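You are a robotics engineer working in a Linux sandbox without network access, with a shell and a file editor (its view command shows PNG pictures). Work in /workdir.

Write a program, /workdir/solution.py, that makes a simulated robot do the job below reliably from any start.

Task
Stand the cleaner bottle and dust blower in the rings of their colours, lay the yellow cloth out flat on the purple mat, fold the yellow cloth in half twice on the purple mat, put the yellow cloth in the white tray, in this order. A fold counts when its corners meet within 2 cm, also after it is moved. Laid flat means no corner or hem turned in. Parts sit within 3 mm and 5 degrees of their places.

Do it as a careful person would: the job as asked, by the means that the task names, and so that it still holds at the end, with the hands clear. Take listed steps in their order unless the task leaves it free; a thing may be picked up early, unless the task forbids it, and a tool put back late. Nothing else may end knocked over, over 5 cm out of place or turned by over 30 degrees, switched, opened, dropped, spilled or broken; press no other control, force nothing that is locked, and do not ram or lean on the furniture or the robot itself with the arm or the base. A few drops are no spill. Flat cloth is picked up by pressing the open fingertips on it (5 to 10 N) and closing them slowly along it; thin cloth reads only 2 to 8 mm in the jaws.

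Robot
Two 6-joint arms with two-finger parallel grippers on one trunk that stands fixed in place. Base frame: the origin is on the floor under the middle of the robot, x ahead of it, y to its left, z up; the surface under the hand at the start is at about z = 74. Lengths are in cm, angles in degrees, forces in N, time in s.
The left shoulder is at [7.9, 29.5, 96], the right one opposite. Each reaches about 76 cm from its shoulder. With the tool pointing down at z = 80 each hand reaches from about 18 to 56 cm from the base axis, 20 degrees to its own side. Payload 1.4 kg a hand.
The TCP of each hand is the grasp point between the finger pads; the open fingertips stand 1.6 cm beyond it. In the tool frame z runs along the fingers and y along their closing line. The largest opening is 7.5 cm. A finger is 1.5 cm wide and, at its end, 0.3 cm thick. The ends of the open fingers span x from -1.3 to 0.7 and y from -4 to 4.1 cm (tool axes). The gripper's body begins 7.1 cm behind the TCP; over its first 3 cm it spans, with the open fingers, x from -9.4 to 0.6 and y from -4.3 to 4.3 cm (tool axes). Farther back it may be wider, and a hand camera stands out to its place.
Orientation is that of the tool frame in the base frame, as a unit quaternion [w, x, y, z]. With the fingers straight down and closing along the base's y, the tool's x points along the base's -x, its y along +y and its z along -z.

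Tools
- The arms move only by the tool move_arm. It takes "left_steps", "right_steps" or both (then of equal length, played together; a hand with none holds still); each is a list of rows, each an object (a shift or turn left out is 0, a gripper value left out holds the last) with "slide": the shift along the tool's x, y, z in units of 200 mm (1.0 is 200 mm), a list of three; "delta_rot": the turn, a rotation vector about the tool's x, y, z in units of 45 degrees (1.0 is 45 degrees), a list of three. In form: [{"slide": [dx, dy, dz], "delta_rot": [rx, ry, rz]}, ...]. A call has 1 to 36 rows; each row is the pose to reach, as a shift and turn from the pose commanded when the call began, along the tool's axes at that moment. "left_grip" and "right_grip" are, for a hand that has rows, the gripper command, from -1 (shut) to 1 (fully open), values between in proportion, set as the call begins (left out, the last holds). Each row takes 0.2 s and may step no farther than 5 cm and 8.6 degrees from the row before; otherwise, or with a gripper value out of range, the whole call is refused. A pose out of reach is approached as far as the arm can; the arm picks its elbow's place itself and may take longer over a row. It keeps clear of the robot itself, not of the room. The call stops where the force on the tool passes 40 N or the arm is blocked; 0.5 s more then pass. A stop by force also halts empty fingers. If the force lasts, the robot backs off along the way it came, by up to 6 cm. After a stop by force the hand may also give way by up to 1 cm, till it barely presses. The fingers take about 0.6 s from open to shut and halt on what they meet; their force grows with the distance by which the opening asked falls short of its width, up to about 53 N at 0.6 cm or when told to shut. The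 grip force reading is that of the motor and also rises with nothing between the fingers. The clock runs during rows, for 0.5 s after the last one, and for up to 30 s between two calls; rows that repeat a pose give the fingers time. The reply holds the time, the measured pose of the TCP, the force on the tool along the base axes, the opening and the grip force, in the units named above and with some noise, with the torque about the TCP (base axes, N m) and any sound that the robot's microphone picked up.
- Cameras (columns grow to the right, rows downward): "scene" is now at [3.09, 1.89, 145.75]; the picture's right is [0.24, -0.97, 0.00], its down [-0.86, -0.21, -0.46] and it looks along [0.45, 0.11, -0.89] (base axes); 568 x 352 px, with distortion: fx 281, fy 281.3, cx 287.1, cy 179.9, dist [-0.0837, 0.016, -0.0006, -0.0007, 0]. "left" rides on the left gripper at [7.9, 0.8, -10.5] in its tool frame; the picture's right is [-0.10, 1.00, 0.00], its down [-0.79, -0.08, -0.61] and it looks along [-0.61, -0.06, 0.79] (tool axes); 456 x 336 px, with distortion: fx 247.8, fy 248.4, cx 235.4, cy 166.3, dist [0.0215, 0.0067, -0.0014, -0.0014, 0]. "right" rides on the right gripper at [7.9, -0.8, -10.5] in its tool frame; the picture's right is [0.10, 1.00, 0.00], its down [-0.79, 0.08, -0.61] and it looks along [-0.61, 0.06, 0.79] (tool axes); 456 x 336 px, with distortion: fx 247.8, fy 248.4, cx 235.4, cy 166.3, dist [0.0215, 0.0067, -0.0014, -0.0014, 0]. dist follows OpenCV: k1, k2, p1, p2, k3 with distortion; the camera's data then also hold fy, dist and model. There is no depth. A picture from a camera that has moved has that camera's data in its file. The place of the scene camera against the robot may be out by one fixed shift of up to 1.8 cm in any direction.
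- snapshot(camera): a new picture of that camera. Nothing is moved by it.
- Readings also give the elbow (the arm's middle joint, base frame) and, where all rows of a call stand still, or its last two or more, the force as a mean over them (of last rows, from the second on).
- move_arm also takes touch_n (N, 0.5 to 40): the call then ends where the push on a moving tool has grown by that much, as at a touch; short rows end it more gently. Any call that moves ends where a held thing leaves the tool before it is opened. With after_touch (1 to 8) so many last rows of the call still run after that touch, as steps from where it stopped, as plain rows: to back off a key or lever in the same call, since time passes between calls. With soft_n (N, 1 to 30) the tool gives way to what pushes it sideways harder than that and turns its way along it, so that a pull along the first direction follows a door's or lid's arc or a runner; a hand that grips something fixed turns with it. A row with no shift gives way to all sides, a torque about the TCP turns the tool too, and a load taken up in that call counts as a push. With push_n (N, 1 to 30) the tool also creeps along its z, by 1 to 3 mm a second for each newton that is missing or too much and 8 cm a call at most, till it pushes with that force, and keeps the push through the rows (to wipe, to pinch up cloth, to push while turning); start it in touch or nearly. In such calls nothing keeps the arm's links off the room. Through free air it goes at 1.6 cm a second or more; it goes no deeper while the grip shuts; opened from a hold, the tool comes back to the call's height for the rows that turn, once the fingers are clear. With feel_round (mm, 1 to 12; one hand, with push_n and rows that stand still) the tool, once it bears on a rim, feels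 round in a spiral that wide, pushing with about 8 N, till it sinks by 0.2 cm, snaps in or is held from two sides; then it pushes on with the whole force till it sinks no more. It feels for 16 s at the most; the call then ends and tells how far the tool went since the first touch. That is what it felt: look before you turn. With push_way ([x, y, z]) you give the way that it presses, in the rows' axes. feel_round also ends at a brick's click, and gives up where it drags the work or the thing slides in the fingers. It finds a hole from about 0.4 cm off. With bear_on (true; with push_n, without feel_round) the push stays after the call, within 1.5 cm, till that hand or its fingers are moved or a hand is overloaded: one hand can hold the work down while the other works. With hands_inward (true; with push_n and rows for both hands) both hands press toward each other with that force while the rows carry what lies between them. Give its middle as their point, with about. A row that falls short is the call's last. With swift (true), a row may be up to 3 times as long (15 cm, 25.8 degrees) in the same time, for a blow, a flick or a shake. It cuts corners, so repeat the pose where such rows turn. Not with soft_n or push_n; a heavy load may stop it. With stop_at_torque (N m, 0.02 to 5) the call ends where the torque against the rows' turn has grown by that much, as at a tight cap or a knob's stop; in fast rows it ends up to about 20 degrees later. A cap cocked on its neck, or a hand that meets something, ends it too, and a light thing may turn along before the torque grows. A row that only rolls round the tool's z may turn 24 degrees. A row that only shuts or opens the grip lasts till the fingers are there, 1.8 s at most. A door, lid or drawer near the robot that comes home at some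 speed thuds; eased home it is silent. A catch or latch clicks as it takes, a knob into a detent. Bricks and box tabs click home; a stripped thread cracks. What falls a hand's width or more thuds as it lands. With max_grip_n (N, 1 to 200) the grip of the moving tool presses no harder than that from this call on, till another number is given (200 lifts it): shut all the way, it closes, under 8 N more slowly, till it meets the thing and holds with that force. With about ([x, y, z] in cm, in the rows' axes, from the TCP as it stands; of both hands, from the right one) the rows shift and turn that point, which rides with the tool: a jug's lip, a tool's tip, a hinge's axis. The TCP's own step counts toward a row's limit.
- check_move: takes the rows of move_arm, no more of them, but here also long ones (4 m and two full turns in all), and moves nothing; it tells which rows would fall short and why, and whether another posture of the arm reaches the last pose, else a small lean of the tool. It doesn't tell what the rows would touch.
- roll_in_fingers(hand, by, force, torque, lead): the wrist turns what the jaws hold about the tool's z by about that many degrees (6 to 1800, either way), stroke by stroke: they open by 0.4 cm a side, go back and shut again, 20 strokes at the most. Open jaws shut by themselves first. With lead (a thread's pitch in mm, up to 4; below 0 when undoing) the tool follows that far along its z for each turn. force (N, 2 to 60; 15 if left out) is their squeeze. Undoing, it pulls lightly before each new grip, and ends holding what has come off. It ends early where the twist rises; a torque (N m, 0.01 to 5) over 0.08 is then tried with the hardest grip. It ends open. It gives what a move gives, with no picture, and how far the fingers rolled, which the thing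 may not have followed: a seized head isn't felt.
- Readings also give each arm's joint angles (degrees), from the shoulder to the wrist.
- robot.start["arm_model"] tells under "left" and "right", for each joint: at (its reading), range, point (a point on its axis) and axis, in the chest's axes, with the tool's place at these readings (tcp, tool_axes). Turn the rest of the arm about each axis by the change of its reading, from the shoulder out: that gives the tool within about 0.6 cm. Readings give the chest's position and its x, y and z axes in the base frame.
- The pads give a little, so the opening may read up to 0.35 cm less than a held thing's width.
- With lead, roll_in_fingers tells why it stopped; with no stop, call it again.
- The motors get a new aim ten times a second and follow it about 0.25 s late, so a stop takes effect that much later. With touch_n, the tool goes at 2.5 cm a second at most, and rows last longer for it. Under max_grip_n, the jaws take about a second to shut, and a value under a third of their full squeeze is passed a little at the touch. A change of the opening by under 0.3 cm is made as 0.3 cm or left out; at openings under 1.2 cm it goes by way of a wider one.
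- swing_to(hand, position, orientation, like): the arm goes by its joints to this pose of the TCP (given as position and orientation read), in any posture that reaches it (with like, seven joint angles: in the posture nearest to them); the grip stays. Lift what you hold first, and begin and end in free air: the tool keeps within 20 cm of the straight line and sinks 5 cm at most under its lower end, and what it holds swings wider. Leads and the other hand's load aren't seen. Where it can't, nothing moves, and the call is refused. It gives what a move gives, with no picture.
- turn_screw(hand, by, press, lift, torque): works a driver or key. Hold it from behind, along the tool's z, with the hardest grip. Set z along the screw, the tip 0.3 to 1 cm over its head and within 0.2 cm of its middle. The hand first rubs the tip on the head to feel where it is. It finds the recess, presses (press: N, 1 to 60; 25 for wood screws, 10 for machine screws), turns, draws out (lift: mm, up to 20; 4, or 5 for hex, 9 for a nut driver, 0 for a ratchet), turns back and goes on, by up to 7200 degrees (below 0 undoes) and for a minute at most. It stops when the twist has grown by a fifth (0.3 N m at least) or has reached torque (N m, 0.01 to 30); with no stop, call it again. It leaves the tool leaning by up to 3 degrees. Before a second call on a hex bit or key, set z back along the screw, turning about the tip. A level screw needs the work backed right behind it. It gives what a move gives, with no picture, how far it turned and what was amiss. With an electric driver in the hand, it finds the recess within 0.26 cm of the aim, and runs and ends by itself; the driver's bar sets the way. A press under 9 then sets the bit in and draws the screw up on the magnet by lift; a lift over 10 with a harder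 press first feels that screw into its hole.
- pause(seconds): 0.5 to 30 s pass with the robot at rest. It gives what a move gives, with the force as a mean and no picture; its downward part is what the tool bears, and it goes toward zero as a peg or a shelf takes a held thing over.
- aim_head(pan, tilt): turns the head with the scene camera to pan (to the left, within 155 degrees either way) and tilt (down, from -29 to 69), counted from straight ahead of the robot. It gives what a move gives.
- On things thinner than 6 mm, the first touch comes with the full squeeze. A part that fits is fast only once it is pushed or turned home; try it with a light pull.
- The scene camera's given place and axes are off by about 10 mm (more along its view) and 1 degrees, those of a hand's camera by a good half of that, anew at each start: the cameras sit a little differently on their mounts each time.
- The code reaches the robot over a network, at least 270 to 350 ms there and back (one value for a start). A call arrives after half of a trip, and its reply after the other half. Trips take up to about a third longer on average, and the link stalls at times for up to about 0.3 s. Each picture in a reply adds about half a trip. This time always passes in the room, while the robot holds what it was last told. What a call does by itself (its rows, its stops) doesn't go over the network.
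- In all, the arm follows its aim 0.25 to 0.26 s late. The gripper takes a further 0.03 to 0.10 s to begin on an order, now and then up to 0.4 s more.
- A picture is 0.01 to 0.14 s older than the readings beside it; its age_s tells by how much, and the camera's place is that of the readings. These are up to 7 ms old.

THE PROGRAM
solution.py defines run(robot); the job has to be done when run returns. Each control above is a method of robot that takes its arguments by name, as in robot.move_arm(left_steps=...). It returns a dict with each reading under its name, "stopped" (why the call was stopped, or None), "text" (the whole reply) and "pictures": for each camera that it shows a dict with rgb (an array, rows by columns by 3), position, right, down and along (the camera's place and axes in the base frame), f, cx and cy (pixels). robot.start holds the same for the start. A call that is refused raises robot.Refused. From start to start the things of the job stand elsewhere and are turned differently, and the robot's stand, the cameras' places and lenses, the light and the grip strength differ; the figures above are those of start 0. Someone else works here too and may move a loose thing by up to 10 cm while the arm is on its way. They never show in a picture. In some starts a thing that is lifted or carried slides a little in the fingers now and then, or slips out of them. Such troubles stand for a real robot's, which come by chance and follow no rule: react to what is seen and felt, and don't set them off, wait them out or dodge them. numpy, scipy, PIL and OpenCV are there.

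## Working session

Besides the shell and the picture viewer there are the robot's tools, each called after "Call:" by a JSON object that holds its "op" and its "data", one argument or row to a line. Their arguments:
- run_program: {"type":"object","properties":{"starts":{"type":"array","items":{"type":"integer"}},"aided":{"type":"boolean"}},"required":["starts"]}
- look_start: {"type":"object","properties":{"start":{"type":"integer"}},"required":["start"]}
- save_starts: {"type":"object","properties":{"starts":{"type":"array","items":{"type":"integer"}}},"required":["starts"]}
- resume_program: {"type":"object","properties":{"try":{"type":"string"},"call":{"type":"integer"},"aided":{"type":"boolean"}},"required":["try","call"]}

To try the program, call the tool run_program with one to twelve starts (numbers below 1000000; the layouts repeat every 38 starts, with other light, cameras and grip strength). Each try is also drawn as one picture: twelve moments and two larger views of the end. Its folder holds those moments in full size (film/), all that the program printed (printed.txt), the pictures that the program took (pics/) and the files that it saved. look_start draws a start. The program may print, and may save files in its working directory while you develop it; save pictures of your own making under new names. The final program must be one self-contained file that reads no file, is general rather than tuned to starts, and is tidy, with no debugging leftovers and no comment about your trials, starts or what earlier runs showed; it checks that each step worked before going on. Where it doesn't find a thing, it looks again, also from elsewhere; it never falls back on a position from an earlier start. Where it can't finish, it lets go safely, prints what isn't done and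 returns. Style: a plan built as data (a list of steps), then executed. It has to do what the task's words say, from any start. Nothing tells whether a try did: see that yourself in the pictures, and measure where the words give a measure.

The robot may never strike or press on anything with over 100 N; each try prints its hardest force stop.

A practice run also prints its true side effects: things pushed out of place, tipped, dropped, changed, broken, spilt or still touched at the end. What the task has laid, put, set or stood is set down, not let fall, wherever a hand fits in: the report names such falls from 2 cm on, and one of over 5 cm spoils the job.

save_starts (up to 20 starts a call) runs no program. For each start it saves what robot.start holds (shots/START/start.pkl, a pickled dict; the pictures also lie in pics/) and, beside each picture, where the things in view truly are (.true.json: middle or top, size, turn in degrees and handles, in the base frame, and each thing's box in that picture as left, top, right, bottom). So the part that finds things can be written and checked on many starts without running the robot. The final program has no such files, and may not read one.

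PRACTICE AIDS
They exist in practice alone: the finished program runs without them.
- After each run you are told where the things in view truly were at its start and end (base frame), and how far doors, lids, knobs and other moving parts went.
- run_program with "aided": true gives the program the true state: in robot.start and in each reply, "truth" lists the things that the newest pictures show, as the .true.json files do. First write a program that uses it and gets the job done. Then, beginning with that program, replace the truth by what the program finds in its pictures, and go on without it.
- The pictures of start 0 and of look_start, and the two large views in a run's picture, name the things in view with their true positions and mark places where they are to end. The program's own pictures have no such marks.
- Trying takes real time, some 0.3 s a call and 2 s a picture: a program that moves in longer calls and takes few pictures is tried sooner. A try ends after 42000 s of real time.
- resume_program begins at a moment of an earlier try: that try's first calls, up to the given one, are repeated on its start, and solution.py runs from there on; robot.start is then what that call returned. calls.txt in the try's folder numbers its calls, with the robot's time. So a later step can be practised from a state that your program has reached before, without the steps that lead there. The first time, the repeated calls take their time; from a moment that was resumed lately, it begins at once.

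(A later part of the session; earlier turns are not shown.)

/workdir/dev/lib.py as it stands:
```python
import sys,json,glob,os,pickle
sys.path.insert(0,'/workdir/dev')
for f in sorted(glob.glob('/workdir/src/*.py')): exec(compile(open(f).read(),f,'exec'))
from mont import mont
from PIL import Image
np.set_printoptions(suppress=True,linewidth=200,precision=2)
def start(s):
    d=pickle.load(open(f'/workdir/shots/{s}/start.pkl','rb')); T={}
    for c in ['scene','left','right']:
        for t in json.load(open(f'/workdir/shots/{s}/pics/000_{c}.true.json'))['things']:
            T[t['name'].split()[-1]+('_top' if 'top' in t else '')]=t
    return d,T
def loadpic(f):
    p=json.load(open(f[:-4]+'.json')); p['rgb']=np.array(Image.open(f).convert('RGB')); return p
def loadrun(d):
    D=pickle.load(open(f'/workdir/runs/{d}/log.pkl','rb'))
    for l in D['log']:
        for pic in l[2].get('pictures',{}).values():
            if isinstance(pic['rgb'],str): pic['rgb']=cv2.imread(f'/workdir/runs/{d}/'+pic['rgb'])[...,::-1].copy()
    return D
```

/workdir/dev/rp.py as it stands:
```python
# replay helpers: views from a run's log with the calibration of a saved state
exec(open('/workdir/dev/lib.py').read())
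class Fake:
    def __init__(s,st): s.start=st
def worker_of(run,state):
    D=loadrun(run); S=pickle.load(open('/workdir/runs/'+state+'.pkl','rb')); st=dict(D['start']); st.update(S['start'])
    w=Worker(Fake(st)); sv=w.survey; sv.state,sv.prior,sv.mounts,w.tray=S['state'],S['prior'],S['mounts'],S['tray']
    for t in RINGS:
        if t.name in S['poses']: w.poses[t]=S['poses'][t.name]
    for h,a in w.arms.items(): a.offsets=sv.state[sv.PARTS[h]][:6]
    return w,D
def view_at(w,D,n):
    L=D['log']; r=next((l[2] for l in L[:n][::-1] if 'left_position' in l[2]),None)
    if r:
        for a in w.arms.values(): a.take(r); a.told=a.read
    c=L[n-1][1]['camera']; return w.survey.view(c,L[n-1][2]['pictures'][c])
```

```bash
cd /workdir && ls runs | grep "^152" | wc -l && for d in runs/152_start*; do echo "== $d"; grep -h "== \|>> PACKET\|>> TRAY\|>> carried max\|SETBACK\|>> pinched right\|>> strip" $d/dbg.txt | grep -v "stood\|ATTEMPT" | uniq -f1 | cut -c1-135 | tail -17; done
```

```text
12
== runs/152_start0
[278] == END t=676
== runs/152_start11
[250] == FLAT t=540 t=540 open 0.98 top 1.6 (65.6 -17.5 0.7) (61.6 16.6 1.0) (28.7 14.1 0.1) (30.3 -20.5 0.1) sides [34.3 33.  34.6 35.
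[279] >> strip L [-1.64 -0.89] R [ 2.74 -0.83] lens T 34.5 B 34.3 z [0.1 0.1 0.1 0.1]
[298] >> strip L [-0.63  0.51] R [1.63 0.18] lens T 34.7 B 34.3 z [0.3 0.1 0.7 0.1]
[320] >> strip L [-0.    3.32] R [0.34 2.96] lens T 34.6 B 34.2 z [0.1 0.1 0.3 0.1]
[343] >> strip L [0.23 3.96] R [0.36 3.39] lens T 34.7 B 34.2 z [0.1 0.1 0.3 0.1]
[351]   !! SETBACK the yellow cloth does not lie folded on the mat lying<lying<lying<fold_twice
[351] >> strip L [0.23 3.96] R [0.36 3.39] lens T 34.7 B 34.2 z [0.1 0.1 0.3 0.1]
[351] == END t=742
== runs/152_start17
[199] == FLAT t=413 t=413 open 0.99 top 1.6 (60.8 -19.1 0.1) (25.4 -18.3 0.2) (25.9 17.2 0.2) (61.0 15.8 1.6) sides [35.4 35.5 35.1 34.
[228] >> strip L [-0.46  0.39] R [-1.04  0.3 ] lens T 35.5 B 35.4 z [0.4 0.1 0.4 0.3]
[245] >> strip L [ 0.53 -0.47] R [ 1.62 -0.2 ] lens T 35.3 B 35.5 z [0.6 0.1 0.5 0.4]
[265] >> strip L [ 0.55 -0.18] R [0.38 0.33] lens T 35.0 B 35.5 z [0.5 0.1 0.5 0.4]
[315] >> pinched right L [0.43 0.42] R [ 1.06 -0.64] lens T 29.4 B 28.3 z [0.4 0.1 0.5 0.4]
[317] >> carried max 3.86 (-0.0 0.0 6.0) (1.7 0.2 5.8) (2.3 -0.1 6.1) (3.3 -2.0 6.0)
[319] >> carried max 1.89 (-0.0 0.0 0.1) (0.8 0.2 0.5) (0.7 0.7 0.8) (1.3 -1.1 0.8)
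[325] >> PACKET max 1.76 (-0.0 0.0 0.1) (0.8 0.1 0.4) (0.7 0.6 0.8) (1.3 -1.0 0.8)
[327]   !! SETBACK the corners of the yellow cloth do not meet check_corners<check_corners<fold_twice<g
[327] == FOLD BAD seen 2.21 longest 18.3 t=654
[331] >> PACKET max 1.76 (-0.0 0.0 0.1) (0.8 0.1 0.4) (0.7 0.6 0.8) (1.3 -1.0 0.8)
[350] >> TRAY max 1.21 (-0.0 0.0 0.5) (0.6 -0.1 1.0) (0.3 0.4 1.3) (-0.2 -0.7 1.3)
[352] == TRAY ok seen 1.89 longest 18.5 t=706
[353] == END t=710
== runs/152_start18
[233] == FLAT t=503 t=503 open 0.98 top 1.0 (67.6 -8.7 0.1) (32.7 -11.8 0.4) (28.9 22.9 0.1) (64.4 26.0 0.2) sides [35.  34.9 35.6 34.8
[262] >> strip L [-0.66 -0.3 ] R [-0.39  0.46] lens T 34.9 B 35.7 z [0.2 0.1 0.7 0.4]
[278] >> strip L [ 0.48 -0.37] R [1.   0.24] lens T 35.1 B 35.7 z [0.3 0.1 0.8 0.4]
[363] >> pinched right L [ 0.49 -0.08] R [0.57 0.28] lens T 28.7 B 29.1 z [0.3 0.1 0.7 0.3]
[365] >> carried max 5.05 (-0.0 0.0 5.7) (1.5 -2.4 2.8) (1.5 -0.2 6.4) (3.7 -0.6 7.0)
[367] >> carried max 4.30 (-0.0 0.0 0.1) (3.5 -2.2 0.2) (0.1 0.2 0.5) (-0.2 -0.1 1.0)
[372]   !! SETBACK the yellow cloth does not lie folded twice on the mat lying<lying<lying<fold_twice
[372] >> PACKET max 4.20 (-0.0 0.0 0.1) (3.6 -2.2 0.2) (0.2 0.1 0.4) (-0.1 -0.2 1.0)
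[372] == END t=752
== runs/152_start19
[258] == FLAT t=554 t=554 open 1.00 top 0.7 (27.9 22.1 0.4) (28.1 -13.4 0.1) (63.4 -13.7 0.1) (63.4 21.7 0.5) sides [35.5 35.3 35.4 35.
[287] >> strip L [-0.5  -0.81] R [ 1.22 -0.68] lens T 35.6 B 35.7 z [0.7 0.1 0.3 0.4]
[304] >> strip L [ 0.58 -0.69] R [ 1.31 -0.47] lens T 35.5 B 35.7 z [0.7 0.1 0.3 0.3]
[337] >> pinched right L [0.08 0.06] R [ 1.92 -0.75] lens T 32.0 B 31.1 z [0.6 0.1 0.3 0.2]
[339] >> carried max 5.77 (-0.0 0.0 6.0) (1.3 -0.2 5.5) (3.4 -2.3 4.5) (4.6 -3.4 5.1)
[341] >> carried max 4.46 (-0.0 0.0 0.1) (1.4 -0.4 0.6) (3.4 -1.7 0.2) (3.5 -2.7 0.5)
[346] >> PACKET max 4.54 (-0.0 0.0 0.1) (1.4 -0.4 0.6) (3.4 -1.7 0.2) (3.6 -2.7 0.4)
[348]   !! SETBACK the corners of the yellow cloth do not meet check_corners<check_corners<fold_twice<g
[348] == FOLD BAD seen 3.10 longest 19.2 t=733
[352] >> PACKET max 4.54 (-0.0 0.0 0.1) (1.4 -0.4 0.6) (3.4 -1.7 0.2) (3.6 -2.7 0.4)
[371] >> TRAY max 4.21 (-0.0 0.0 0.5) (1.0 -0.3 1.0) (3.0 -1.7 0.6) (3.3 -2.6 0.7)
[373]   !! SETBACK the corners of the yellow cloth do not meet check_corners<check_corners<draw_into_tray<g
[373] == TRAY BAD seen 2.83 longest 19.4 t=788
[374] == END t=792
== runs/152_start20
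[151]   !! SETBACK the hands do not get at the yellow cloth hover<take<take_second<open_out
[242] == FLAT t=506 t=506 open 0.99 top 1.2 (58.6 21.4 0.2) (62.3 -13.8 0.7) (27.5 -17.8 1.2) (24.2 17.6 0.1) sides [35.4 35.  35.6 34.
[271] >> strip L [-0.44 -0.25] R [-0.51 -0.18] lens T 35.4 B 35.4 z [0.3 0.1 1.5 0.1]
[288] >> strip L [ 0.82 -0.48] R [ 1.32 -0.45] lens T 35.5 B 35.5 z [0.3 0.1 1.5 0.1]
[311] >> strip L [1.02 0.35] R [1.02 0.35] lens T 35.4 B 35.4 z [0.2 0.1 1.5 0.1]
[361] >> pinched right L [1.18 0.47] R [0.42 0.75] lens T 28.9 B 29.2 z [0.2 0.1 1.4 0.1]
[363] >> carried max 4.60 (-0.0 0.0 6.0) (0.4 1.0 5.9) (0.1 -2.5 5.2) (2.6 -3.0 6.1)
[365] >> carried max 3.08 (-0.0 0.0 0.1) (0.3 0.7 0.3) (1.5 -1.4 0.2) (1.1 -1.8 1.8)
[370] >> PACKET max 3.01 (-0.0 0.0 0.1) (0.3 0.7 0.3) (1.5 -1.3 0.2) (1.1 -1.7 1.8)
[372]   !! SETBACK the corners of the yellow cloth do not meet check_corners<check_corners<fold_twice<g
[372] == FOLD BAD seen 3.65 longest 19.6 t=749
[376] >> PACKET max 3.01 (-0.0 0.0 0.1) (0.3 0.7 0.3) (1.5 -1.3 0.2) (1.1 -1.7 1.8)
[394] >> TRAY max 2.57 (-0.0 0.0 0.6) (0.4 0.3 0.9) (1.3 -2.1 0.7) (-0.1 -1.9 1.9)
[396]   !! SETBACK the corners of the yellow cloth do not meet check_corners<check_corners<draw_into_tray<g
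[396] == TRAY BAD seen 3.38 longest 19.9 t=800
[397] == END t=804
== runs/152_start24
[241] == FLAT t=545 t=545 open 1.00 top 0.9 (62.4 16.6 0.2) (60.5 -18.7 0.1) (25.4 -17.5 0.9) (26.8 18.0 0.1) sides [35.3 35.1 35.5 35.
[270] >> strip L [-0.64  0.01] R [-1.32  0.24] lens T 35.4 B 35.6 z [0.2 0.1 1.2 0.2]
[287] >> strip L [1.14 0.02] R [0.31 0.25] lens T 35.3 B 35.6 z [0.3 0.1 1.2 0.2]
[320] >> pinched right L [1.38 0.38] R [0.36 0.04] lens T 32.1 B 31.7 z [0.2 0.1 1.3 0.2]
[322] >> carried max 15.24 (-0.0 0.0 5.6) (-4.6 -9.4 0.1) (3.9 -13.7 0.1) (2.4 -0.1 6.6)
[324] >> carried max 19.47 (-0.0 0.0 0.2) (4.7 -8.9 0.1) (6.6 -18.3 0.2) (-0.2 -0.1 1.4)
[329]   !! SETBACK the yellow cloth does not lie folded twice on the mat lying<lying<lying<fold_twice
[329] >> PACKET max 19.76 (-0.0 0.0 0.2) (5.0 -9.0 0.1) (7.1 -18.5 0.2) (-0.2 -0.1 1.3)
[329] == END t=718
== runs/152_start25
[274] == END t=687
== runs/152_start4
[359] == FLAT t=725 t=725 open 0.99 top 1.2 (62.4 -9.6 0.1) (27.3 -13.2 0.4) (23.8 22.2 0.1) (58.2 24.1 1.2) sides [35.3 35.5 34.5 33.9
[388] >> strip L [-2.13  1.18] R [-1.2   0.14] lens T 35.3 B 34.2 z [0.1 0.1 0.6 0.3]
[405] >> strip L [-0.45  1.46] R [-0.05  0.22] lens T 35.4 B 34.1 z [0.1 0.1 0.6 0.4]
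[422] >> strip L [-0.83  1.13] R [ 0.7  -0.06] lens T 35.3 B 34.1 z [0.2 0.1 0.5 0.5]
[455] >> pinched right L [-0.95  0.76] R [0.44 0.26] lens T 30.6 B 30.0 z [0.3 0.1 0.6 0.4]
[456]   !! SETBACK the yellow cloth did not come along carry<g<carry<fold
[466] == END t=929
== runs/152_start6
[269] == FLAT t=578 t=578 open 1.00 top 0.9 (62.0 -17.0 0.1) (26.5 -18.2 0.4) (25.1 17.3 0.9) (60.6 18.2 0.7) sides [35.5 35.5 35.5 35.
[298] >> strip L [-1.01 -0.18] R [-1.47  0.22] lens T 35.3 B 35.7 z [1.  0.1 0.7 0.4]
[315] >> strip L [ 0.66 -0.49] R [ 1.19 -0.19] lens T 35.4 B 35.7 z [1.1 0.1 0.7 0.5]
[348] >> pinched right L [-0.11 -1.41] R [ 0.69 -0.2 ] lens T 31.0 B 32.2 z [1.  0.1 0.8 0.4]
[350] >> carried max 3.24 (-0.0 0.0 6.2) (1.9 -0.7 4.6) (2.3 -0.9 5.2) (3.1 -0.9 5.7)
[352] >> carried max 2.02 (-0.0 0.0 0.1) (1.7 -0.5 0.6) (1.8 -0.5 0.8) (1.5 -0.4 1.3)
[357] >> PACKET max 2.03 (-0.0 0.0 0.1) (1.6 -0.5 0.6) (1.8 -0.6 0.8) (1.4 -0.5 1.3)
[359] == FOLD ok seen 1.28 longest 18.4 t=760
[363] >> PACKET max 2.03 (-0.0 0.0 0.1) (1.6 -0.5 0.6) (1.8 -0.6 0.8) (1.4 -0.5 1.3)
[382] >> TRAY max 1.87 (-0.0 0.0 0.5) (1.2 -0.8 1.2) (1.3 -1.0 1.4) (-0.4 -0.4 1.5)
[384]   !! SETBACK the corners of the yellow cloth do not meet check_corners<check_corners<draw_into_tray<g
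[384] == TRAY BAD seen 2.30 longest 18.8 t=814
[385] == END t=818
== runs/152_start7
[302] == FLAT t=649 t=649 open 0.98 top 0.8 (62.6 -13.4 0.3) (58.2 21.2 0.1) (23.4 16.8 0.1) (27.9 -18.3 0.1) sides [34.9 35.1 35.4 35.
[331] >> strip L [0.08 0.06] R [-1.18  0.22] lens T 35.4 B 35.5 z [0.3 0.2 0.1 0.1]
[348] >> strip L [-0.5  -0.95] R [ 1.62 -0.2 ] lens T 34.7 B 35.4 z [0.4 0.8 0.1 0.1]
[368] >> strip L [ 0.83 -0.34] R [0.86 0.08] lens T 35.0 B 35.4 z [0.3 0.6 0.3 0.1]
[418] >> pinched right L [1.01 0.22] R [0.72 0.24] lens T 30.8 B 30.8 z [0.3 0.5 0.3 0.1]
[420] >> carried max 3.90 (-0.0 0.0 6.4) (-0.7 1.1 6.8) (1.9 3.1 5.0) (2.0 2.5 7.4)
[422] >> carried max 3.26 (-0.0 0.0 0.1) (0.2 0.8 0.1) (1.8 2.7 0.1) (-0.2 2.1 0.4)
[427] >> PACKET max 3.26 (-0.0 0.0 0.1) (0.2 0.8 0.1) (1.8 2.7 0.1) (-0.2 2.1 0.4)
[429]   !! SETBACK the corners of the yellow cloth do not meet check_corners<check_corners<fold_twice<g
[429] == FOLD BAD seen 2.48 longest 19.8 t=898
[433] >> PACKET max 3.26 (-0.0 0.0 0.1) (0.2 0.8 0.1) (1.8 2.7 0.1) (-0.2 2.1 0.4)
[452] >> TRAY max 2.66 (-0.0 0.0 0.5) (-0.2 0.3 0.5) (1.5 2.2 0.5) (-0.2 1.9 0.8)
[454]   !! SETBACK the corners of the yellow cloth do not meet check_corners<check_corners<draw_into_tray<g
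[454] == TRAY BAD seen 2.21 longest 19.9 t=954
[455] == END t=958
== runs/152_start9
[275] == END t=679
```

```bash
cd /workdir && sed -n '/-- fold_once/,$p' runs/152_start11/dbg.txt | grep -v "<\|margin\|saved" | cut -c1-170 | head -60; for n in 24 18 4 19; do echo "=== $n"; sed -n '/-- fold_twice/,$p' runs/152_start$n/dbg.txt | grep -v "<\|margin\|saved" | cut -c1-150 | sed '/carried max/q' | tail -32; done
```

```text
[250] -- fold_once () t=540
[251]    lying flat ang [102.  94. 118. 106.] tipsides [35.3 34.5 33.4 34.3] sides [35.5 35.6 34.7 34.9] ragged 0.7 blunt [0.7 0.1 1.1 0.7] mid [46.4 -1.7] yaw 4
[251] corners {'BR': 0, 'BL': 1, 'TL': 2, 'TR': 3}
[253]    middle left along -0.13 in -0.42 true along -0.20
[255]    middle right along -0.03 in 0.11 true along -0.35
[261]    pressed left off [ 0.02 -0.08] h -0.30 right off [-0.08  0.05] h -0.10
[266]    STOPPED stopped in row 3 (right hand): the held thing left the tool; the commanded pose is now the measured one
[268]    pinched left [45.3 14.2] yaw -86 lean 8 gap 0.22 right [ 47.4 -17.1] yaw 94 lean 8 gap 0.22
[270]    held left gap 0.22 +[37.5 14.7] -[15.2 37. ] right gap 0.22 +[17.1 35.5] -[35.9 15.2]
[271]    apart told 32.98 is 31.96 left [23.15  2.99 21.57] gap 0.22 right [ 47.99 -17.12  21.5 ] gap 0.22
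[272] >> carried L [-1.11 -1.  ] R [-0.02 -0.42] lens T 33.6 B 34.2 z [5.9 6.4 7.1 3.8]
[273]    apart told 32.98 is 32.22 left [37.03 20.34  1.67] gap 0.22 right [61.95 -0.09  1.59] gap 0.19
[274] >> carried L [-1.64 -0.89] R [ 2.74 -0.83] lens T 34.5 B 34.3 z [0.1 0.1 0.1 0.1]
[279]    lying folded ang [118.  92. 105. 129.] tipsides [18.6 35.4 17.1 34. ] sides [19.  35.8 17.2 37.3] ragged 1.4 blunt [1.9 0.1 0.2 1.3] mid [45.3  4.4] yaw 49
[279] >> strip L [-1.64 -0.89] R [ 2.74 -0.83] lens T 34.5 B 34.3 z [0.1 0.1 0.1 0.1]
[281]    misses L 0.70 R -1.50
[288]    pressed left off [ 0.15 -0.11] h -0.17 right off [ 0.03 -0.02] h 0.05
[288]    slide right [52. -7.] by [-2.  -0.6] left [39. 17.] by [0.6 1.2]
[298]    lying folded ang [121.  89.  99. 126.] tipsides [17.4 35.6 17.2 34.1] sides [17.9 35.5 17.6 36.3] ragged 0.9 blunt [1.1 0.2 0.2 1.3] mid [45.   4.6] yaw 48
[298] >> strip L [-0.63  0.51] R [1.63 0.18] lens T 34.7 B 34.3 z [0.3 0.1 0.7 0.1]
[300]    misses L -0.25 R 0.05
[302]    corner right 0 [1.55 1.55] 2.19
[304]    corner left 3 [3.05 2.75] 4.11
[304]    side miss 2.65
[311]    pressed left off [-0.07 -0.03] h -0.10 right off [-0.05  0.02] h 0.06
[311]    slide left [33. 10.] by [-2.2  2. ] right [52. -7.] by [-2.2  2. ]
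[320]    lying folded ang [107. 102. 102. 111.] tipsides [15.2 35.  16.1 37.1] sides [17.4 34.9 17.9 38.1] ragged 1.5 blunt [0.9 1.1 0.2 1.9] mid [44.2  5.1] yaw 47
[320] >> strip L [-0.    3.32] R [0.34 2.96] lens T 34.6 B 34.2 z [0.1 0.1 0.3 0.1]
[322]    misses L -0.15 R -0.05
[324]    corner right 0 [1.6  2.85] 3.27
[326]    corner left 3 [3.25 3.3 ] 4.63
[326]    side miss 0.70
[333]    pressed left off [ 0.26 -0.06] h -0.07 right off [-0.05  0.02] h 0.06
[333]    slide left [32. 11.] by [-0.7  0.7] right [51. -7.] by [-0.7  0.7]
[343]    lying folded ang [107. 105. 103. 107.] tipsides [14.7 34.9 16.  37.3] sides [17.  34.7 18.1 38.7] ragged 1.7 blunt [0.9 1.3 0.1 2.2] mid [44.1  5.2] yaw 47
[343] >> strip L [0.23 3.96] R [0.36 3.39] lens T 34.7 B 34.2 z [0.1 0.1 0.3 0.1]
[345]    misses L -0.15 R 0.00
[347]    corner right 0 [1.45 3.5 ] 3.79
[349]    corner left 3 [3.4 4.4] 5.56
[349]    side miss 0.05
[349] -- fold_twice () t=737
[351]    lying folded ang [107. 105. 103. 107.] tipsides [14.7 34.9 16.  37.3] sides [17.  34.7 18.1 38.7] ragged 1.7 blunt [0.9 1.3 0.1 2.2] mid [44.1  5.2] yaw 47
[351] >> strip L [0.23 3.96] R [0.36 3.39] lens T 34.7 B 34.2 z [0.1 0.1 0.3 0.1]
[351] -- put_down () t=742
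[351] == ATTEMPT t=742
[351] -- put_down () t=742
[351] == END t=742
=== 24
[293] -- fold_twice () t=649
[295]    lying folded ang [108. 105. 100.  99.] tipsides [16.6 35.1 17.6 35.5] sides [17.8 36.4 18.  35.6] ragged 0.6 blunt [0.9 0.8 0.4 0.4] mid [42.
[295] >> strip L [1.14 0.02] R [0.31 0.25] lens T 35.3 B 35.6 z [0.3 0.1 1.2 0.2]
[297]    middle left along -0.04 in -0.18 true along -0.22
[302]    pressed left off [0.14 0.02] h -0.00
[304]    middle right along 0.48 in -0.52 true along 0.11
[309]    pressed right off [-0.08  0.08] h 0.22
[311]    notch 0.72 sides [-0.18 -0.35]
[316]    STOPPED stopped in row 2 (left hand): the held thing left the tool; the commanded pose is now the measured one
[317]    shut left [47.04 10.89  0.16] gap 0.19 right [36.88 -0.36  0.33] gap 0.15
[318]    layers left gap 0.19 h 0.98
[319] >> pinched left L [1.38 0.38] R [0.36 0.04] lens T 32.1 B 31.7 z [0.2 0.1 1.3 0.2]
[319]    layers right gap 0.15 h 1.84
[320] >> pinched right L [1.38 0.38] R [0.36 0.04] lens T 32.1 B 31.7 z [0.2 0.1 1.3 0.2]
[321]    apart told 17.73 is 16.77 left [70.16  4.96 21.2 ] gap 0.19 right [ 65.42 -11.13  21.7 ] gap 0.15
[322] >> carried max 15.24 (-0.0 0.0 5.6) (-4.6 -9.4 0.1) (3.9 -13.7 0.1) (2.4 -0.1 6.6)
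=== 18
[286] >> strip L [ 0.48 -0.37] R [1.   0.24] lens T 35.1 B 35.7 z [0.3 0.1 0.8 0.4]
[288]    middle left along -0.00 in -0.05 true along -0.35
[293]    pressed left off [ 0.1  -0.09] h -0.06
[295]    middle right along 0.23 in 0.06 true along 0.06
[300]    pressed right off [-0.22  0.05] h 0.31
[302]    notch -0.08 sides [-0.17 -0.35]
[304]    hem miss -0.26 PUSH
[309]    pressed right off [-0.13 -0.03] h 0.44
[309]    slide right [38. -3.] by [0.4 0.4]
[312]    hem miss -0.26 
[317]    pressed right off [-0.21  0.15] h 0.28
[319]    notch 0.06 sides [ 0.17 -0.22]
[321]    hem miss -0.03 PUSH
[326]    pressed right off [-0.2   0.05] h 0.45
[326]    slide right [38. -3.] by [0.4 0.4]
[329]    hem miss -0.03 
[334]    pressed right off [-0.26  0.05] h 0.18
[336]    notch 0.43 sides [0.59 0.09]
[338]    hem miss 0.34 
[343]    pressed right off [0.12 0.05] h 0.15
[344]    STOPPED stopped in row 1 (right hand): the held thing left the tool; the commanded pose is now the measured one
[345]    notch 1.04 sides [1.56 0.73]
[347]    hem miss 1.14 
[352]    pressed right off [-0.18  0.08] h 0.33
[354]    notch 0.28 sides [-0.52 -0.75]
[360]    shut left [47.12 10.13 -0.07] gap 0.24 right [37.73  0.83  0.22] gap 0.30
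[361]    layers left gap 0.24 h 0.72
[362] >> pinched left L [ 0.49 -0.08] R [0.57 0.28] lens T 28.7 B 29.1 z [0.3 0.1 0.7 0.3]
[362]    layers right gap 0.3 h 1.45
[363] >> pinched right L [ 0.49 -0.08] R [0.57 0.28] lens T 28.7 B 29.1 z [0.3 0.1 0.7 0.3]
[364]    apart told 17.30 is 15.34 left [69.48  4.42 21.84] gap 0.24 right [ 65.6  -10.42  20.61] gap 0.27
[365] >> carried max 5.05 (-0.0 0.0 5.7) (1.5 -2.4 2.8) (1.5 -0.2 6.4) (3.7 -0.6 7.0)
=== 4
[428] -- fold_twice () t=863
[430]    lying folded ang [109.  99. 103. 114.] tipsides [17.  35.  16.8 34.9] sides [17.8 35.6 17.8 35.8] ragged 0.9 blunt [0.8 0.2 0.3 1.2] mid [41.
[430] >> strip L [-0.83  1.13] R [ 0.7  -0.06] lens T 35.3 B 34.1 z [0.2 0.1 0.5 0.5]
[432]    middle left along -0.16 in 0.11 true along 0.18
[437]    pressed left off [ 0.21 -0.05] h 0.04
[439]    middle right along 0.46 in 0.03 true along -0.24
[444]    pressed right off [-0.1   0.04] h 0.58
[446]    notch 1.44 sides [-0.35 -0.59]
[451]    STOPPED stopped in row 2 (left hand): the held thing left the tool; the commanded pose is now the measured one
[452]    shut left [46.44 10.07  0.12] gap 0.17 right [37.41 -0.13  0.64] gap 0.82
[453]    layers left gap 0.17 h 1.03
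[454] >> pinched left L [-0.95  0.76] R [0.44 0.26] lens T 30.6 B 30.0 z [0.3 0.1 0.6 0.4]
[454]    layers right gap 0.85 h 2.17
[455] >> pinched right L [-0.95  0.76] R [0.44 0.26] lens T 30.6 B 30.0 z [0.3 0.1 0.6 0.4]
[456]    STOPPED stopped in row 5 (right hand): the held thing left the tool; the commanded pose is now the measured one
[456] -- put_down () t=910
[463] == ATTEMPT t=922
[463] -- put_down () t=922
[466] == END t=929
=== 19
[310] -- fold_twice () t=658
[312]    lying folded ang [109. 106.  99. 100.] tipsides [16.9 34.8 17.1 35.2] sides [17.6 35.7 17.8 35.7] ragged 0.5 blunt [0.8 0.6 0.2 0.5] mid [42.
[312] >> strip L [ 0.58 -0.69] R [ 1.31 -0.47] lens T 35.5 B 35.7 z [0.7 0.1 0.3 0.3]
[314]    middle left along -0.36 in 0.07 true along -0.33
[319]    pressed left off [ 0.15 -0.04] h -0.09
[321]    middle right along 0.04 in -0.30 true along 0.13
[326]    pressed right off [-0.26  0.01] h 0.28
[328]    notch 0.69 sides [-0.03 -0.11]
[334]    shut left [47.36 10.45 -0.09] gap 0.72 right [38.01 -0.56  0.25] gap 0.65
[335]    layers left gap 0.57 h 0.59
[336] >> pinched left L [0.08 0.06] R [ 1.92 -0.75] lens T 32.0 B 31.1 z [0.6 0.1 0.3 0.2]
[336]    layers right gap 0.19 h 1.35
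[337] >> pinched right L [0.08 0.06] R [ 1.92 -0.75] lens T 32.0 B 31.1 z [0.6 0.1 0.3 0.2]
[338]    apart told 17.63 is 17.50 left [69.65  5.86 21.56] gap 0.19 right [ 65.75 -11.2   20.61] gap 0.19
[339] >> carried max 5.77 (-0.0 0.0 6.0) (1.3 -0.2 5.5) (3.4 -2.3 4.5) (4.6 -3.4 5.1)
```

```bash
cd /workdir && for n in 0 9 25 4 7 6; do echo "=== $n"; grep -h "^\[[0-9]*\] -- \(trail\|lay\|open_out\|stretch\|smooth\|fetch\|put_down\)\|flat?\|SETBACK" runs/152_start$n/dbg.txt | sed -E 's/^\[([0-9]+)\] +(-- )?//; s/flat\? (True|False) share ([0-9.]+).*blunt (\[[^]]*\]).*/<\2 \3>/; s/ \(\)//; s/ t=/@/' | tr '\n' ' ' | tr -s ' '; echo; done; cat dev/tv.py | head -40
```

```text
=== 0
<0.25 [1. 3.8 1.4 0.1]> open_out (0)@184 trail@202 trail@248 lay_roughly@287 trail@310 lay_roughly@348 trail@372 lay_roughly@403 trail@426 trail@471 lay_roughly@505 trail@528 lay_roughly@567 <0.41 [2.3 0.8 0.2 0.3]> open_out (1)@598 trail@617 <0.30 [2.3 0.5 1.9 0.5]> put_down@663 
=== 9
<0.24 [1.3 1.4 2.1 0.8]> open_out (0)@162 trail@176 trail@218 trail@264 lay_roughly@305 lay_roughly@346 trail@370 lay_roughly@405 trail@428 lay_roughly@462 trail@485 trail@526 lay_roughly@565 <0.37 [1.2 0. 1.2 2. ]> open_out (1)@596 trail@614 <0.25 [2. 1.2 2. 0.1]> put_down@667 
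=== 25
<0.26 [1. 2.7 2.8 1.5]> open_out (0)@168 trail@183 trail@229 lay_roughly@269 lay_roughly@307 trail@332 lay_roughly@370 lay_roughly@413 lay_roughly@457 <0.60 [2.3 1.2 0.6 2.3]> open_out (1)@491 trail@510 trail@554 lay_roughly@594 trail@618 lay_roughly@656 <0.77 [1.3 0.3 0.3 0.6]> <0.77 [1.4 0.4 0.3 0.6]> put_down@687 
=== 4
<0.27 [0.8 3.5 0.8 1.1]> open_out (0)@289 trail@307 trail@349 lay_roughly@390 lay_roughly@432 trail@455 lay_roughly@494 <0.79 [1. 1. 0.5 1.2]> lay (-1.00, 8.00, False)@554 stretch [3, 0] done@607 <0.80 [1.9 0.7 1. 0.2]> stretch [2, 3] done@642 <0.87 [0.3 0.1 0.9 0.5]> stretch [2, 1] done@685 <0.95 [0.2 0.5 0.8 0.6]> stretch [3, 0] done@720 <1.00 [0.2 0.2 0.8 0.4]> !! SETBACK the yellow cloth did not come along carry<g<carry<fold put_down@910 put_down@922 
=== 7
<0.25 [1.8 2.4 1.9 1. ]> open_out (0)@196 trail@214 trail@256 lay_roughly@296 trail@320 lay_roughly@356 lay_roughly@400 <0.82 [1.1 1.2 0.7 1.4]> lay (-1.00, 8.00, False)@462 stretch [3, 0] done@521 <0.84 [0.4 0.5 1.2 0.1]> stretch [2, 3] done@565 <0.91 [0.2 0.1 0.5 0.1]> stretch [2, 1] done@609 <0.96 [0.7 0.2 0.4 0.5]> stretch [3, 0] done@645 <0.99 [0.1 0.1 0.3 0.5]> !! SETBACK the corners of the yellow cloth do not meet check_corners<check_corners<fold_twice<g !! SETBACK the corners of the yellow cloth do not meet check_corners<check_corners<draw_into_tray<g 
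=== 6
<0.26 [1.8 1.2 1.7 1.6]> open_out (0)@174 trail@192 trail@238 lay_roughly@278 <0.61 [0.8 0. 0.6 0.9]> lay (-1.00, 8.00, False)@340 stretch [3, 0] done@403 <0.61 [0.3 0.1 0.8 1. ]> lay (-1.00, 8.00, False)@434 stretch [3, 0] done@494 <0.71 [0.7 0.4 0.1 0.4]> stretch [2, 1] done@532 <0.97 [0.6 0.2 0.3 0.3]> stretch [2, 3] done@568 <1.01 [0.2 0.2 0.2 0.6]> !! SETBACK the corners of the yellow cloth do not meet check_corners<check_corners<draw_into_tray<g 
# usage: tv.py [xscale] [ccols] run[:n,n] ... [tags]: rectified top views (scene) and hand pictures
exec(open('/workdir/dev/rp.py').read())
scale=1;cols=6;MARK=False;W=24;runs=[];filt=[];K=6.5
for a in sys.argv[1:]:
    if a[0]=='x' and a[1] in '.0123': scale=float(a[1:])
    elif a[0]=='c' and a[1:].isdigit(): cols=int(a[1:])
    elif a=='mark': MARK=True
    elif a[0]=='w' and a[1:].isdigit(): W=int(a[1:])
    elif '_start' in a: runs.append(a)
    else: filt.append(a)
ims=[];labs=[]
for spec in runs:
    run,_,ns=spec.partition(':'); p=f'/workdir/runs/{run}/state.txt'
    w,D=worker_of(run,open(p).read() if os.path.exists(p) else run+'/stood'); L=D['log']
    for tag,n in D['extra']:
        c=L[n-1][1]['camera']
        if ns:
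            if str(n) not in ns.split(','): continue
        elif filt and not any((f==tag+':'+c or f==tag or (f.endswith('*') and tag.startswith(f[:-1])) or f==':'+c) for f in filt): continue
        v=view_at(w,D,n); N=int(48*K*scale)
        if c=='scene':
            R=turn([0,0,w.survey.mat_yaw])[:2,:2]; u=np.linspace(W,-W,N); g=np.stack(np.meshgrid(u,u,indexing='ij'),-1)@R.T+R@[46.5,0]+[0,0]
            yl=np.argwhere(v.colour('yellow'))[:,::-1]; P=v.on_plane(yl,w.table)[:,:2]; P=P[(np.abs(w.survey.to_mat(P))<[35,50]).all(1)]
            if len(P)>100: g=g-R@[46.5,0]+np.round((np.percentile(P,1,0)+np.percentile(P,99,0))/2)
            im=cv2.remap(v.rgb,v.project(at(g,w.table+.2)).astype(np.float32),None,cv2.INTER_CUBIC)
            T=L[n-1][2].get('truth',[]); cl=next((t for t in T if 'cloth' in t['name']),None); tm=next((t for l in [D['start']]+[x[2] for x in L] for t in l.get('truth',[]) if 'mat' in t['name'] and 'top' in t),None)
            if MARK and cl:
                for C in np.array(cl['own_corners']):
                    p=at(C[:2]-tm['top'][:2]+w.survey.mat_middle,C[2]-74+w.table); xy=v.on_plane(v.project(p[None]),w.table+.2)[0,:2]; r,cc=(W-(xy-g.mean((0,1)))@R)/(2*W)*N
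                    cv2.circle(im,(int(cc),int(r)),4,(255,0,0) if C[2]>74.25 else (0,0,255),1)
        else: im=cv2.resize(np.ascontiguousarray(v.rgb[::-1,::-1][:,60:396]),(N,N),interpolation=cv2.INTER_AREA)
        im=np.clip(im*(215/max(np.percentile(im[...,0],95),60)),0,255).astype(np.uint8)
        ims.append(im); labs.append(f'{run.replace("_start"," s")} {n} {tag}')
mont(ims,'/workdir/view/a.png',cols,1,labs)
```

```bash
cd /workdir && python dev/tv.py x.55 c11 w30 mark 152_start0 152_start9 152_start25 trail:scene rough:scene
```

```text
(no output)
```

View /workdir/view/a.png

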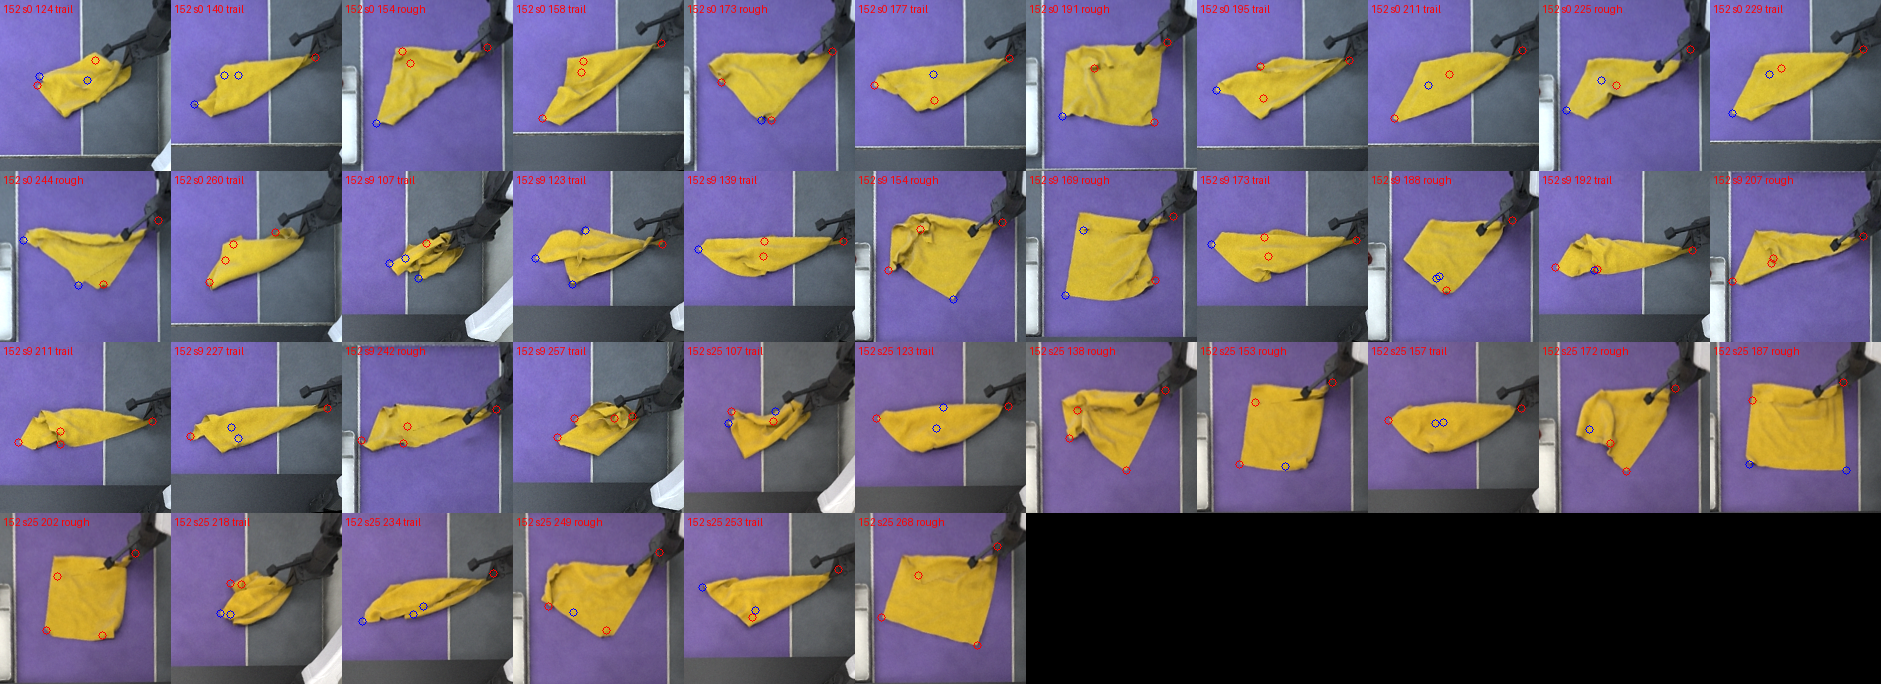

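```bash
cd /workdir && for n in 0 9 25 4 7; do echo "=== $n"; grep -h "hems \|<rough>" runs/152_start$n/dbg.txt | sed -E 's/\(.*sides/ sides/' | cut -c1-140; done; grep -h "layers right gap\|>> carried max" runs/15[0-2]_start*/dbg.txt runs/149_start*/dbg.txt | grep -A1 "layers right" | grep -v "^--" | paste - - | awk '{print $5, $12, $16,$17,$18, $19,$20,$21}' | sort -n | head -50
```

```text
=== 0
[154]   <rough> t=310 open 0.40 top 4.2  sides [27.2 24.3 26.6 29.5]
[154]    hems 7.9:[ 61. -13.]-[64. 17.]
[173]   <rough> t=372 open 0.46 top 3.7  sides [31.6 21.5 18.3 33.9]
[173]    hems 6.8:[58. 25.]-[39.  2.] 6.8:[39.  7.]-[ 62. -18.] 11.0:[ 62. -18.]-[62. 14.]
[191]   <rough> t=426 open 0.68 top 3.3  sides [28.2 32.  20.1 27. ]
[191]    hems 1.7:[37. 22.]-[35. -9.] 3.9:[ 62. -14.]-[59. 21.] 10.6:[37. 22.]-[34. -5.]
[225]   <rough> t=528 open 0.36 top 3.9  sides [16.1 31.8 27.1 19.6]
[225]    hems 6.5:[ 62. -13.]-[63. 19.] 6.7:[42. 19.]-[ 59. -12.] 8.2:[45. 26.]-[56. -9.]
[244]   <rough> t=589 open 0.39 top 3.7  sides [25.1 33.9 27.6 32.8]
[244]    hems 6.0:[60. 27.]-[42.  1.] 6.3:[60. 27.]-[42. -3.] 9.1:[ 62. -16.]-[63. 21.]
=== 9
[154]   <rough> t=328 open 0.55 top 4.2  sides [24.6 29.9 28.  17.8]
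[154]    hems 6.7:[ 61. -15.]-[60. 22.] 13.5:[ 61. -15.]-[65. 15.] 18.6:[ 61. -15.]-[65. 11.]
[169]   <rough> t=370 open 0.63 top 3.9  sides [23.6 31.1 21.4 31.7]
[169]    hems 5.3:[35. 20.]-[ 39. -11.] 10.3:[ 61. -15.]-[63. 15.] 13.2:[35. 20.]-[35. -6.]
[188]   <rough> t=428 open 0.44 top 4.0  sides [ 1.5 30.5 32.3  6.6]
[188]    hems 14.5:[37. 10.]-[ 56. -10.]
[207]   <rough> t=485 open 0.33 top 4.0  sides [15.  32.4 31.2 16.2]
[207]    hems 5.9:[ 61. -17.]-[64. 19.] 9.8:[ 58. -13.]-[64. 19.]
[242]   <rough> t=588 open 0.34 top 4.1  sides [30.6 16.3 14.2 33.1]
[242]    hems 10.5:[ 61. -18.]-[64. 14.] 11.3:[49.  8.]-[ 61. -18.]
=== 25
[138]   <rough> t=292 open 0.48 top 4.0  sides [29.4 30.6 10.2 22.7]
[138]    hems 2.5:[ 63. -13.]-[60. 21.] 12.9:[ 63. -13.]-[64. 14.]
[153]   <rough> t=332 open 0.58 top 4.1  sides [27.1 31.7 16.1 21.9]
[153]    hems 13.5:[ 63. -12.]-[62. 14.]
[172]   <rough> t=394 open 0.47 top 3.9  sides [28.6 32.  19.8  9.1]
[172]    hems 10.2:[ 63. -10.]-[58. 20.]
[187]   <rough> t=437 open 0.75 top 4.2  sides [28.8 31.9 21.8 34. ]
[187]    hems 2.0:[37. 18.]-[ 33. -16.] 6.1:[ 63. -14.]-[63. 16.] 8.4:[34. 14.]-[ 33. -16.]
[202]   <rough> t=482 open 0.59 top 4.1  sides [27.3 29.3 19.2 19.9]
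[202]    hems 11.2:[ 62. -12.]-[62. 14.]
[207]    hems 7.4:[ 63. -14.]-[63. 14.]
[249]   <rough> t=618 open 0.54 top 5.1  sides [ 8.5 33.6 29.6 21.6]
[249]    hems 6.0:[ 65. -15.]-[62. 20.] 9.3:[50. 23.]-[38. -2.]
[268]   <rough> t=678 open 0.75 top 4.3  sides [35.1 32.2 27.8 19.2]
[268]    hems 0.0:[41. 25.]-[32. -8.] 2.9:[ 63. -15.]-[63. 18.] 12.2:[41. 25.]-[33. -2.]
=== 4
[223]   <rough> t=413 open 0.28 top 4.3  sides [28.7 13.8 17.1 23. ]
[223]    hems 8.0:[ 60. -10.]-[63. 20.] 8.7:[ 63. -10.]-[63. 20.]
[238]   <rough> t=455 open 0.33 top 4.3  sides [22.2 20.9 30.  29.4]
[238]    hems 8.9:[43.  5.]-[ 61. -17.] 9.6:[ 61. -17.]-[65. 19.]
[257]   <rough> t=517 open 0.76 top 4.2  sides [32.  35.4 18.  31.1]
[257]    hems 0.0:[39. 24.]-[ 30. -10.] 6.8:[ 63. -14.]-[63. 17.]
[262]    hems 0.0:[39. 24.]-[ 30. -10.] 2.3:[ 62. -18.]-[63. 17.]
=== 7
[159]   <rough> t=320 open 0.59 top 4.8  sides [29.5 24.   8.7 32.2]
[159]    hems 4.1:[ 62. -15.]-[63. 19.] 8.9:[48. 23.]-[37. -4.] 14.2:[ 62. -15.]-[64. 14.]
[178]   <rough> t=379 open 0.42 top 4.7  sides [31.5 14.1  3.6 29.9]
[178]    hems 11.1:[ 62. -10.]-[61. 20.] 13.1:[ 62. -10.]-[64. 16.] 16.4:[58. -9.]-[61. 20.]
[193]   <rough> t=424 open 0.77 top 4.6  sides [29.2 23.1 35.1 30. ]
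[193]    hems 0.0:[36. 23.]-[ 31. -11.] 8.1:[ 62. -14.]-[63. 16.] 8.5:[35. 20.]-[ 31. -11.]
[198]    hems 0.0:[36. 23.]-[ 32. -11.] 3.7:[ 62. -17.]-[63. 16.] 8.6:[35. 19.]-[ 32. -11.]
0.15 15.24 (-4.6 -9.4 0.1) (3.9 -13.7 0.1)
0.19 5.77 (1.3 -0.2 5.5) (3.4 -2.3 4.5)
0.2 8.55 (0.2 5.5 6.9) (2.0 3.1 6.8)
0.22 0.27      
0.23 4.91 (-0.2 0.8 7.1) (1.8 1.3 6.7)
0.26 3.86 (1.7 0.2 5.8) (2.3 -0.1 6.1)
0.26 6.06 (1.0 0.3 7.7) (3.4 -1.3 6.3)
0.26 7.33 (2.0 0.6 7.7) (3.4 -2.3 7.0)
0.28 4.31 (1.3 0.3 5.2) (2.1 -0.4 5.2)
0.28 4.60 (0.4 1.0 5.9) (0.1 -2.5 5.2)
0.29 0.27      
0.29 0.38      
0.29 6.22 (1.9 0.3 6.4) (2.8 -2.8 3.4)
0.3 3.64 (-0.1 -0.8 6.1) (0.3 -2.0 5.1)
0.3 5.05 (1.5 -2.4 2.8) (1.5 -0.2 6.4)
0.3 7.47 (1.7 -0.5 6.3) (4.4 -4.3 4.7)
0.31 4.52 (1.5 0.4 5.3) (1.6 -1.9 5.4)
0.32 0.59      
0.32 5.82 (1.9 -0.3 4.2) (2.5 -0.5 4.4)
0.34 0.2      
0.34 6.64 (-1.2 -2.2 4.1) (0.7 -1.3 6.6)
0.36 4.71 (0.5 0.5 5.9) (3.3 -2.3 4.9)
0.38 5.38 (0.0 -0.3 7.2) (1.3 -3.5 6.8)
0.64 3.47 (0.4 -0.1 6.4) (1.7 -1.9 4.7)
0.7 3.83 (-0.6 -0.5 5.4) (2.5 0.7 4.8)
0.85 0.32      
3.24 (2.3 -0.9 5.7) [417] layers right gap
3.25 (2.8 -2.1 6.0) [275] layers right gap
3.83 (2.0 -1.9 5.4) [355] layers right gap
3.90 (1.9 2.5 7.4) [409] layers right gap
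4.00 (1.9 -0.7 5.1) [303] layers right gap
4.09 (2.8 -1.3 7.1) [341] layers right gap
4.16 (1.1 -2.3 6.4)    
4.59 (3.3 0.7 5.2) [330] layers right gap
4.97 (2.5 -1.8 6.4) [363] layers right gap
5.22 (2.8 -3.3 5.8) [388] layers right gap
```

```bash
cd /workdir && for n in 17 6 19 20 7; do echo "== $n"; grep -h -B8 -A3 "== FOLD" runs/152_start$n/dbg.txt | grep "lying folded twice\|corner right\|PACKET" | cut -c1-175; grep -h "in tray\|corner left 3" runs/152_start$n/dbg.txt | tail -2 | cut -c1-150; done; python dev/tv.py x.8 c8 w14 mark 152_start17 152_start6 152_start19 152_start20 152_start7 152_start18 folded_twice:scene lying_in_tray:scene; cp view/a.png view/b.png;  python dev/tv.py x.95 c6 152_start17:327,329,352 152_start6:359,361,384 152_start19:348,350,373 152_start20:372,374,396 152_start7:429,431,454; cat dev/rp.py
```

```text
== 17
[325]    lying folded twice ang [ 94. 102. 129. 114.] tipsides [17.6 17.3 16.  17.6] sides [18.3 18.  18.  18.2] ragged 1.0 blunt [0.3 0.3 1.4 0.9] mid [48.1  2. ] yaw 158
[325] >> PACKET max 1.76 (-0.0 0.0 0.1) (0.8 0.1 0.4) (0.7 0.6 0.8) (1.3 -1.0 0.8)
[327]    corner right 3 [2.15 0.5 ] 2.21
[329]    corner right 0 [0.45 0.3 ] 0.54
[350]    in tray ang [103. 109. 119. 106.] tipsides [16.5 16.2 17.2 17.5] sides [17.6 17.5 18.5 17.9] ragged 0.8 blunt [0.5 0.6 1.2 0.7] mid [35.1 42.
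[352]    corner left 3 [1.6 1. ] 1.89
== 6
[357]    lying folded twice ang [ 98.  97. 103. 109.] tipsides [17.8 17.1 17.7 17.3] sides [17.8 17.8 18.  18.4] ragged 0.6 blunt [0.3 0.1 0.5 0.8] mid [48.7 -1.1] yaw 158
[357] >> PACKET max 2.03 (-0.0 0.0 0.1) (1.6 -0.5 0.6) (1.8 -0.6 0.8) (1.4 -0.5 1.3)
[359]    corner right 3 [1.  0.8] 1.28
[361]    corner right 0 [0.5 0.3] 0.58
[382]    in tray ang [116. 111. 110. 114.] tipsides [16.2 16.1 18.2 17.4] sides [17.9 17.3 18.8 18.6] ragged 0.8 blunt [1.1 0.6 0.8 1. ] mid [31.8 37.
[384]    corner left 3 [0.95 2.1 ] 2.30
== 19
[346]    lying folded twice ang [107. 104. 113. 133.] tipsides [17.1 17.1 17.6 16.7] sides [17.7 18.1 18.7 19.2] ragged 1.5 blunt [0.6 0.4 0.9 2.1] mid [49.2 -3.1] yaw 161
[346] >> PACKET max 4.54 (-0.0 0.0 0.1) (1.4 -0.4 0.6) (3.4 -1.7 0.2) (3.6 -2.7 0.4)
[348]    corner right 3 [3.05 0.55] 3.10
[350]    corner right 0 [1.1 2.3] 2.55
[371]    in tray ang [100.  98. 108. 127.] tipsides [17.8 16.2 18.7 17.1] sides [18.3 17.2 18.9 19.4] ragged 1.6 blunt [0.4 0.1 0.8 2. ] mid [32.5 44.
[373]    corner left 3 [2.75 0.65] 2.83
== 20
[370]    lying folded twice ang [ 88. 123. 119. 127.] tipsides [16.1 17.2 15.5 18.6] sides [17.  17.8 18.  19.6] ragged 1.1 blunt [0.3 1.1 1.1 1.6] mid [48.6  1.7] yaw 160
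[370] >> PACKET max 3.01 (-0.0 0.0 0.1) (0.3 0.7 0.3) (1.5 -1.3 0.2) (1.1 -1.7 1.8)
[372]    corner right 3 [3.45 1.2 ] 3.65
[374]    corner right 0 [2.05 0.25] 2.07
[394]    in tray ang [123. 116. 134. 121.] tipsides [14.5 17.1 16.2 19.2] sides [18.  17.6 18.7 19.9] ragged 1.2 blunt [1.7 1.1 1.5 1.1] mid [37.2 41.
[396]    corner left 3 [2.8 1.9] 3.38
== 7
[427]    lying folded twice ang [ 91. 110. 123. 108.] tipsides [18.5 17.  17.5 17.2] sides [18.7 17.8 18.9 19.8] ragged 1.8 blunt [1.9 0.6 1.1 0.7] mid [48.9  1.9] yaw 159
[427] >> PACKET max 3.26 (-0.0 0.0 0.1) (0.2 0.8 0.1) (1.8 2.7 0.1) (-0.2 2.1 0.4)
[429]    corner right 3 [1.05 2.25] 2.48
[431]    corner right 0 [1.   1.95] 2.19
[452]    in tray ang [138. 103. 117.  97.] tipsides [17.8 16.2 19.4 17.2] sides [19.2 17.8 19.6 19.9] ragged 1.8 blunt [2.3 0.3 1.5 0.5] mid [31.5 43.
[454]    corner left 3 [0.95 2.  ] 2.21
# replay helpers: views from a run's log with the calibration of a saved state
exec(open('/workdir/dev/lib.py').read())
class Fake:
    def __init__(s,st): s.start=st
def worker_of(run,state):
    D=loadrun(run); S=pickle.load(open('/workdir/runs/'+state+'.pkl','rb')); st=dict(D['start']); st.update(S['start'])
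    w=Worker(Fake(st)); sv=w.survey; sv.state,sv.prior,sv.mounts,w.tray=S['state'],S['prior'],S['mounts'],S['tray']
    for t in RINGS:
        if t.name in S['poses']: w.poses[t]=S['poses'][t.name]
    for h,a in w.arms.items(): a.offsets=sv.state[sv.PARTS[h]][:6]
    return w,D
def view_at(w,D,n):
    L=D['log']; r=next((l[2] for l in L[:n][::-1] if 'left_position' in l[2]),None)
    if r:
        for a in w.arms.values(): a.take(r); a.told=a.read
    c=L[n-1][1]['camera']; return w.survey.view(c,L[n-1][2]['pictures'][c])
```

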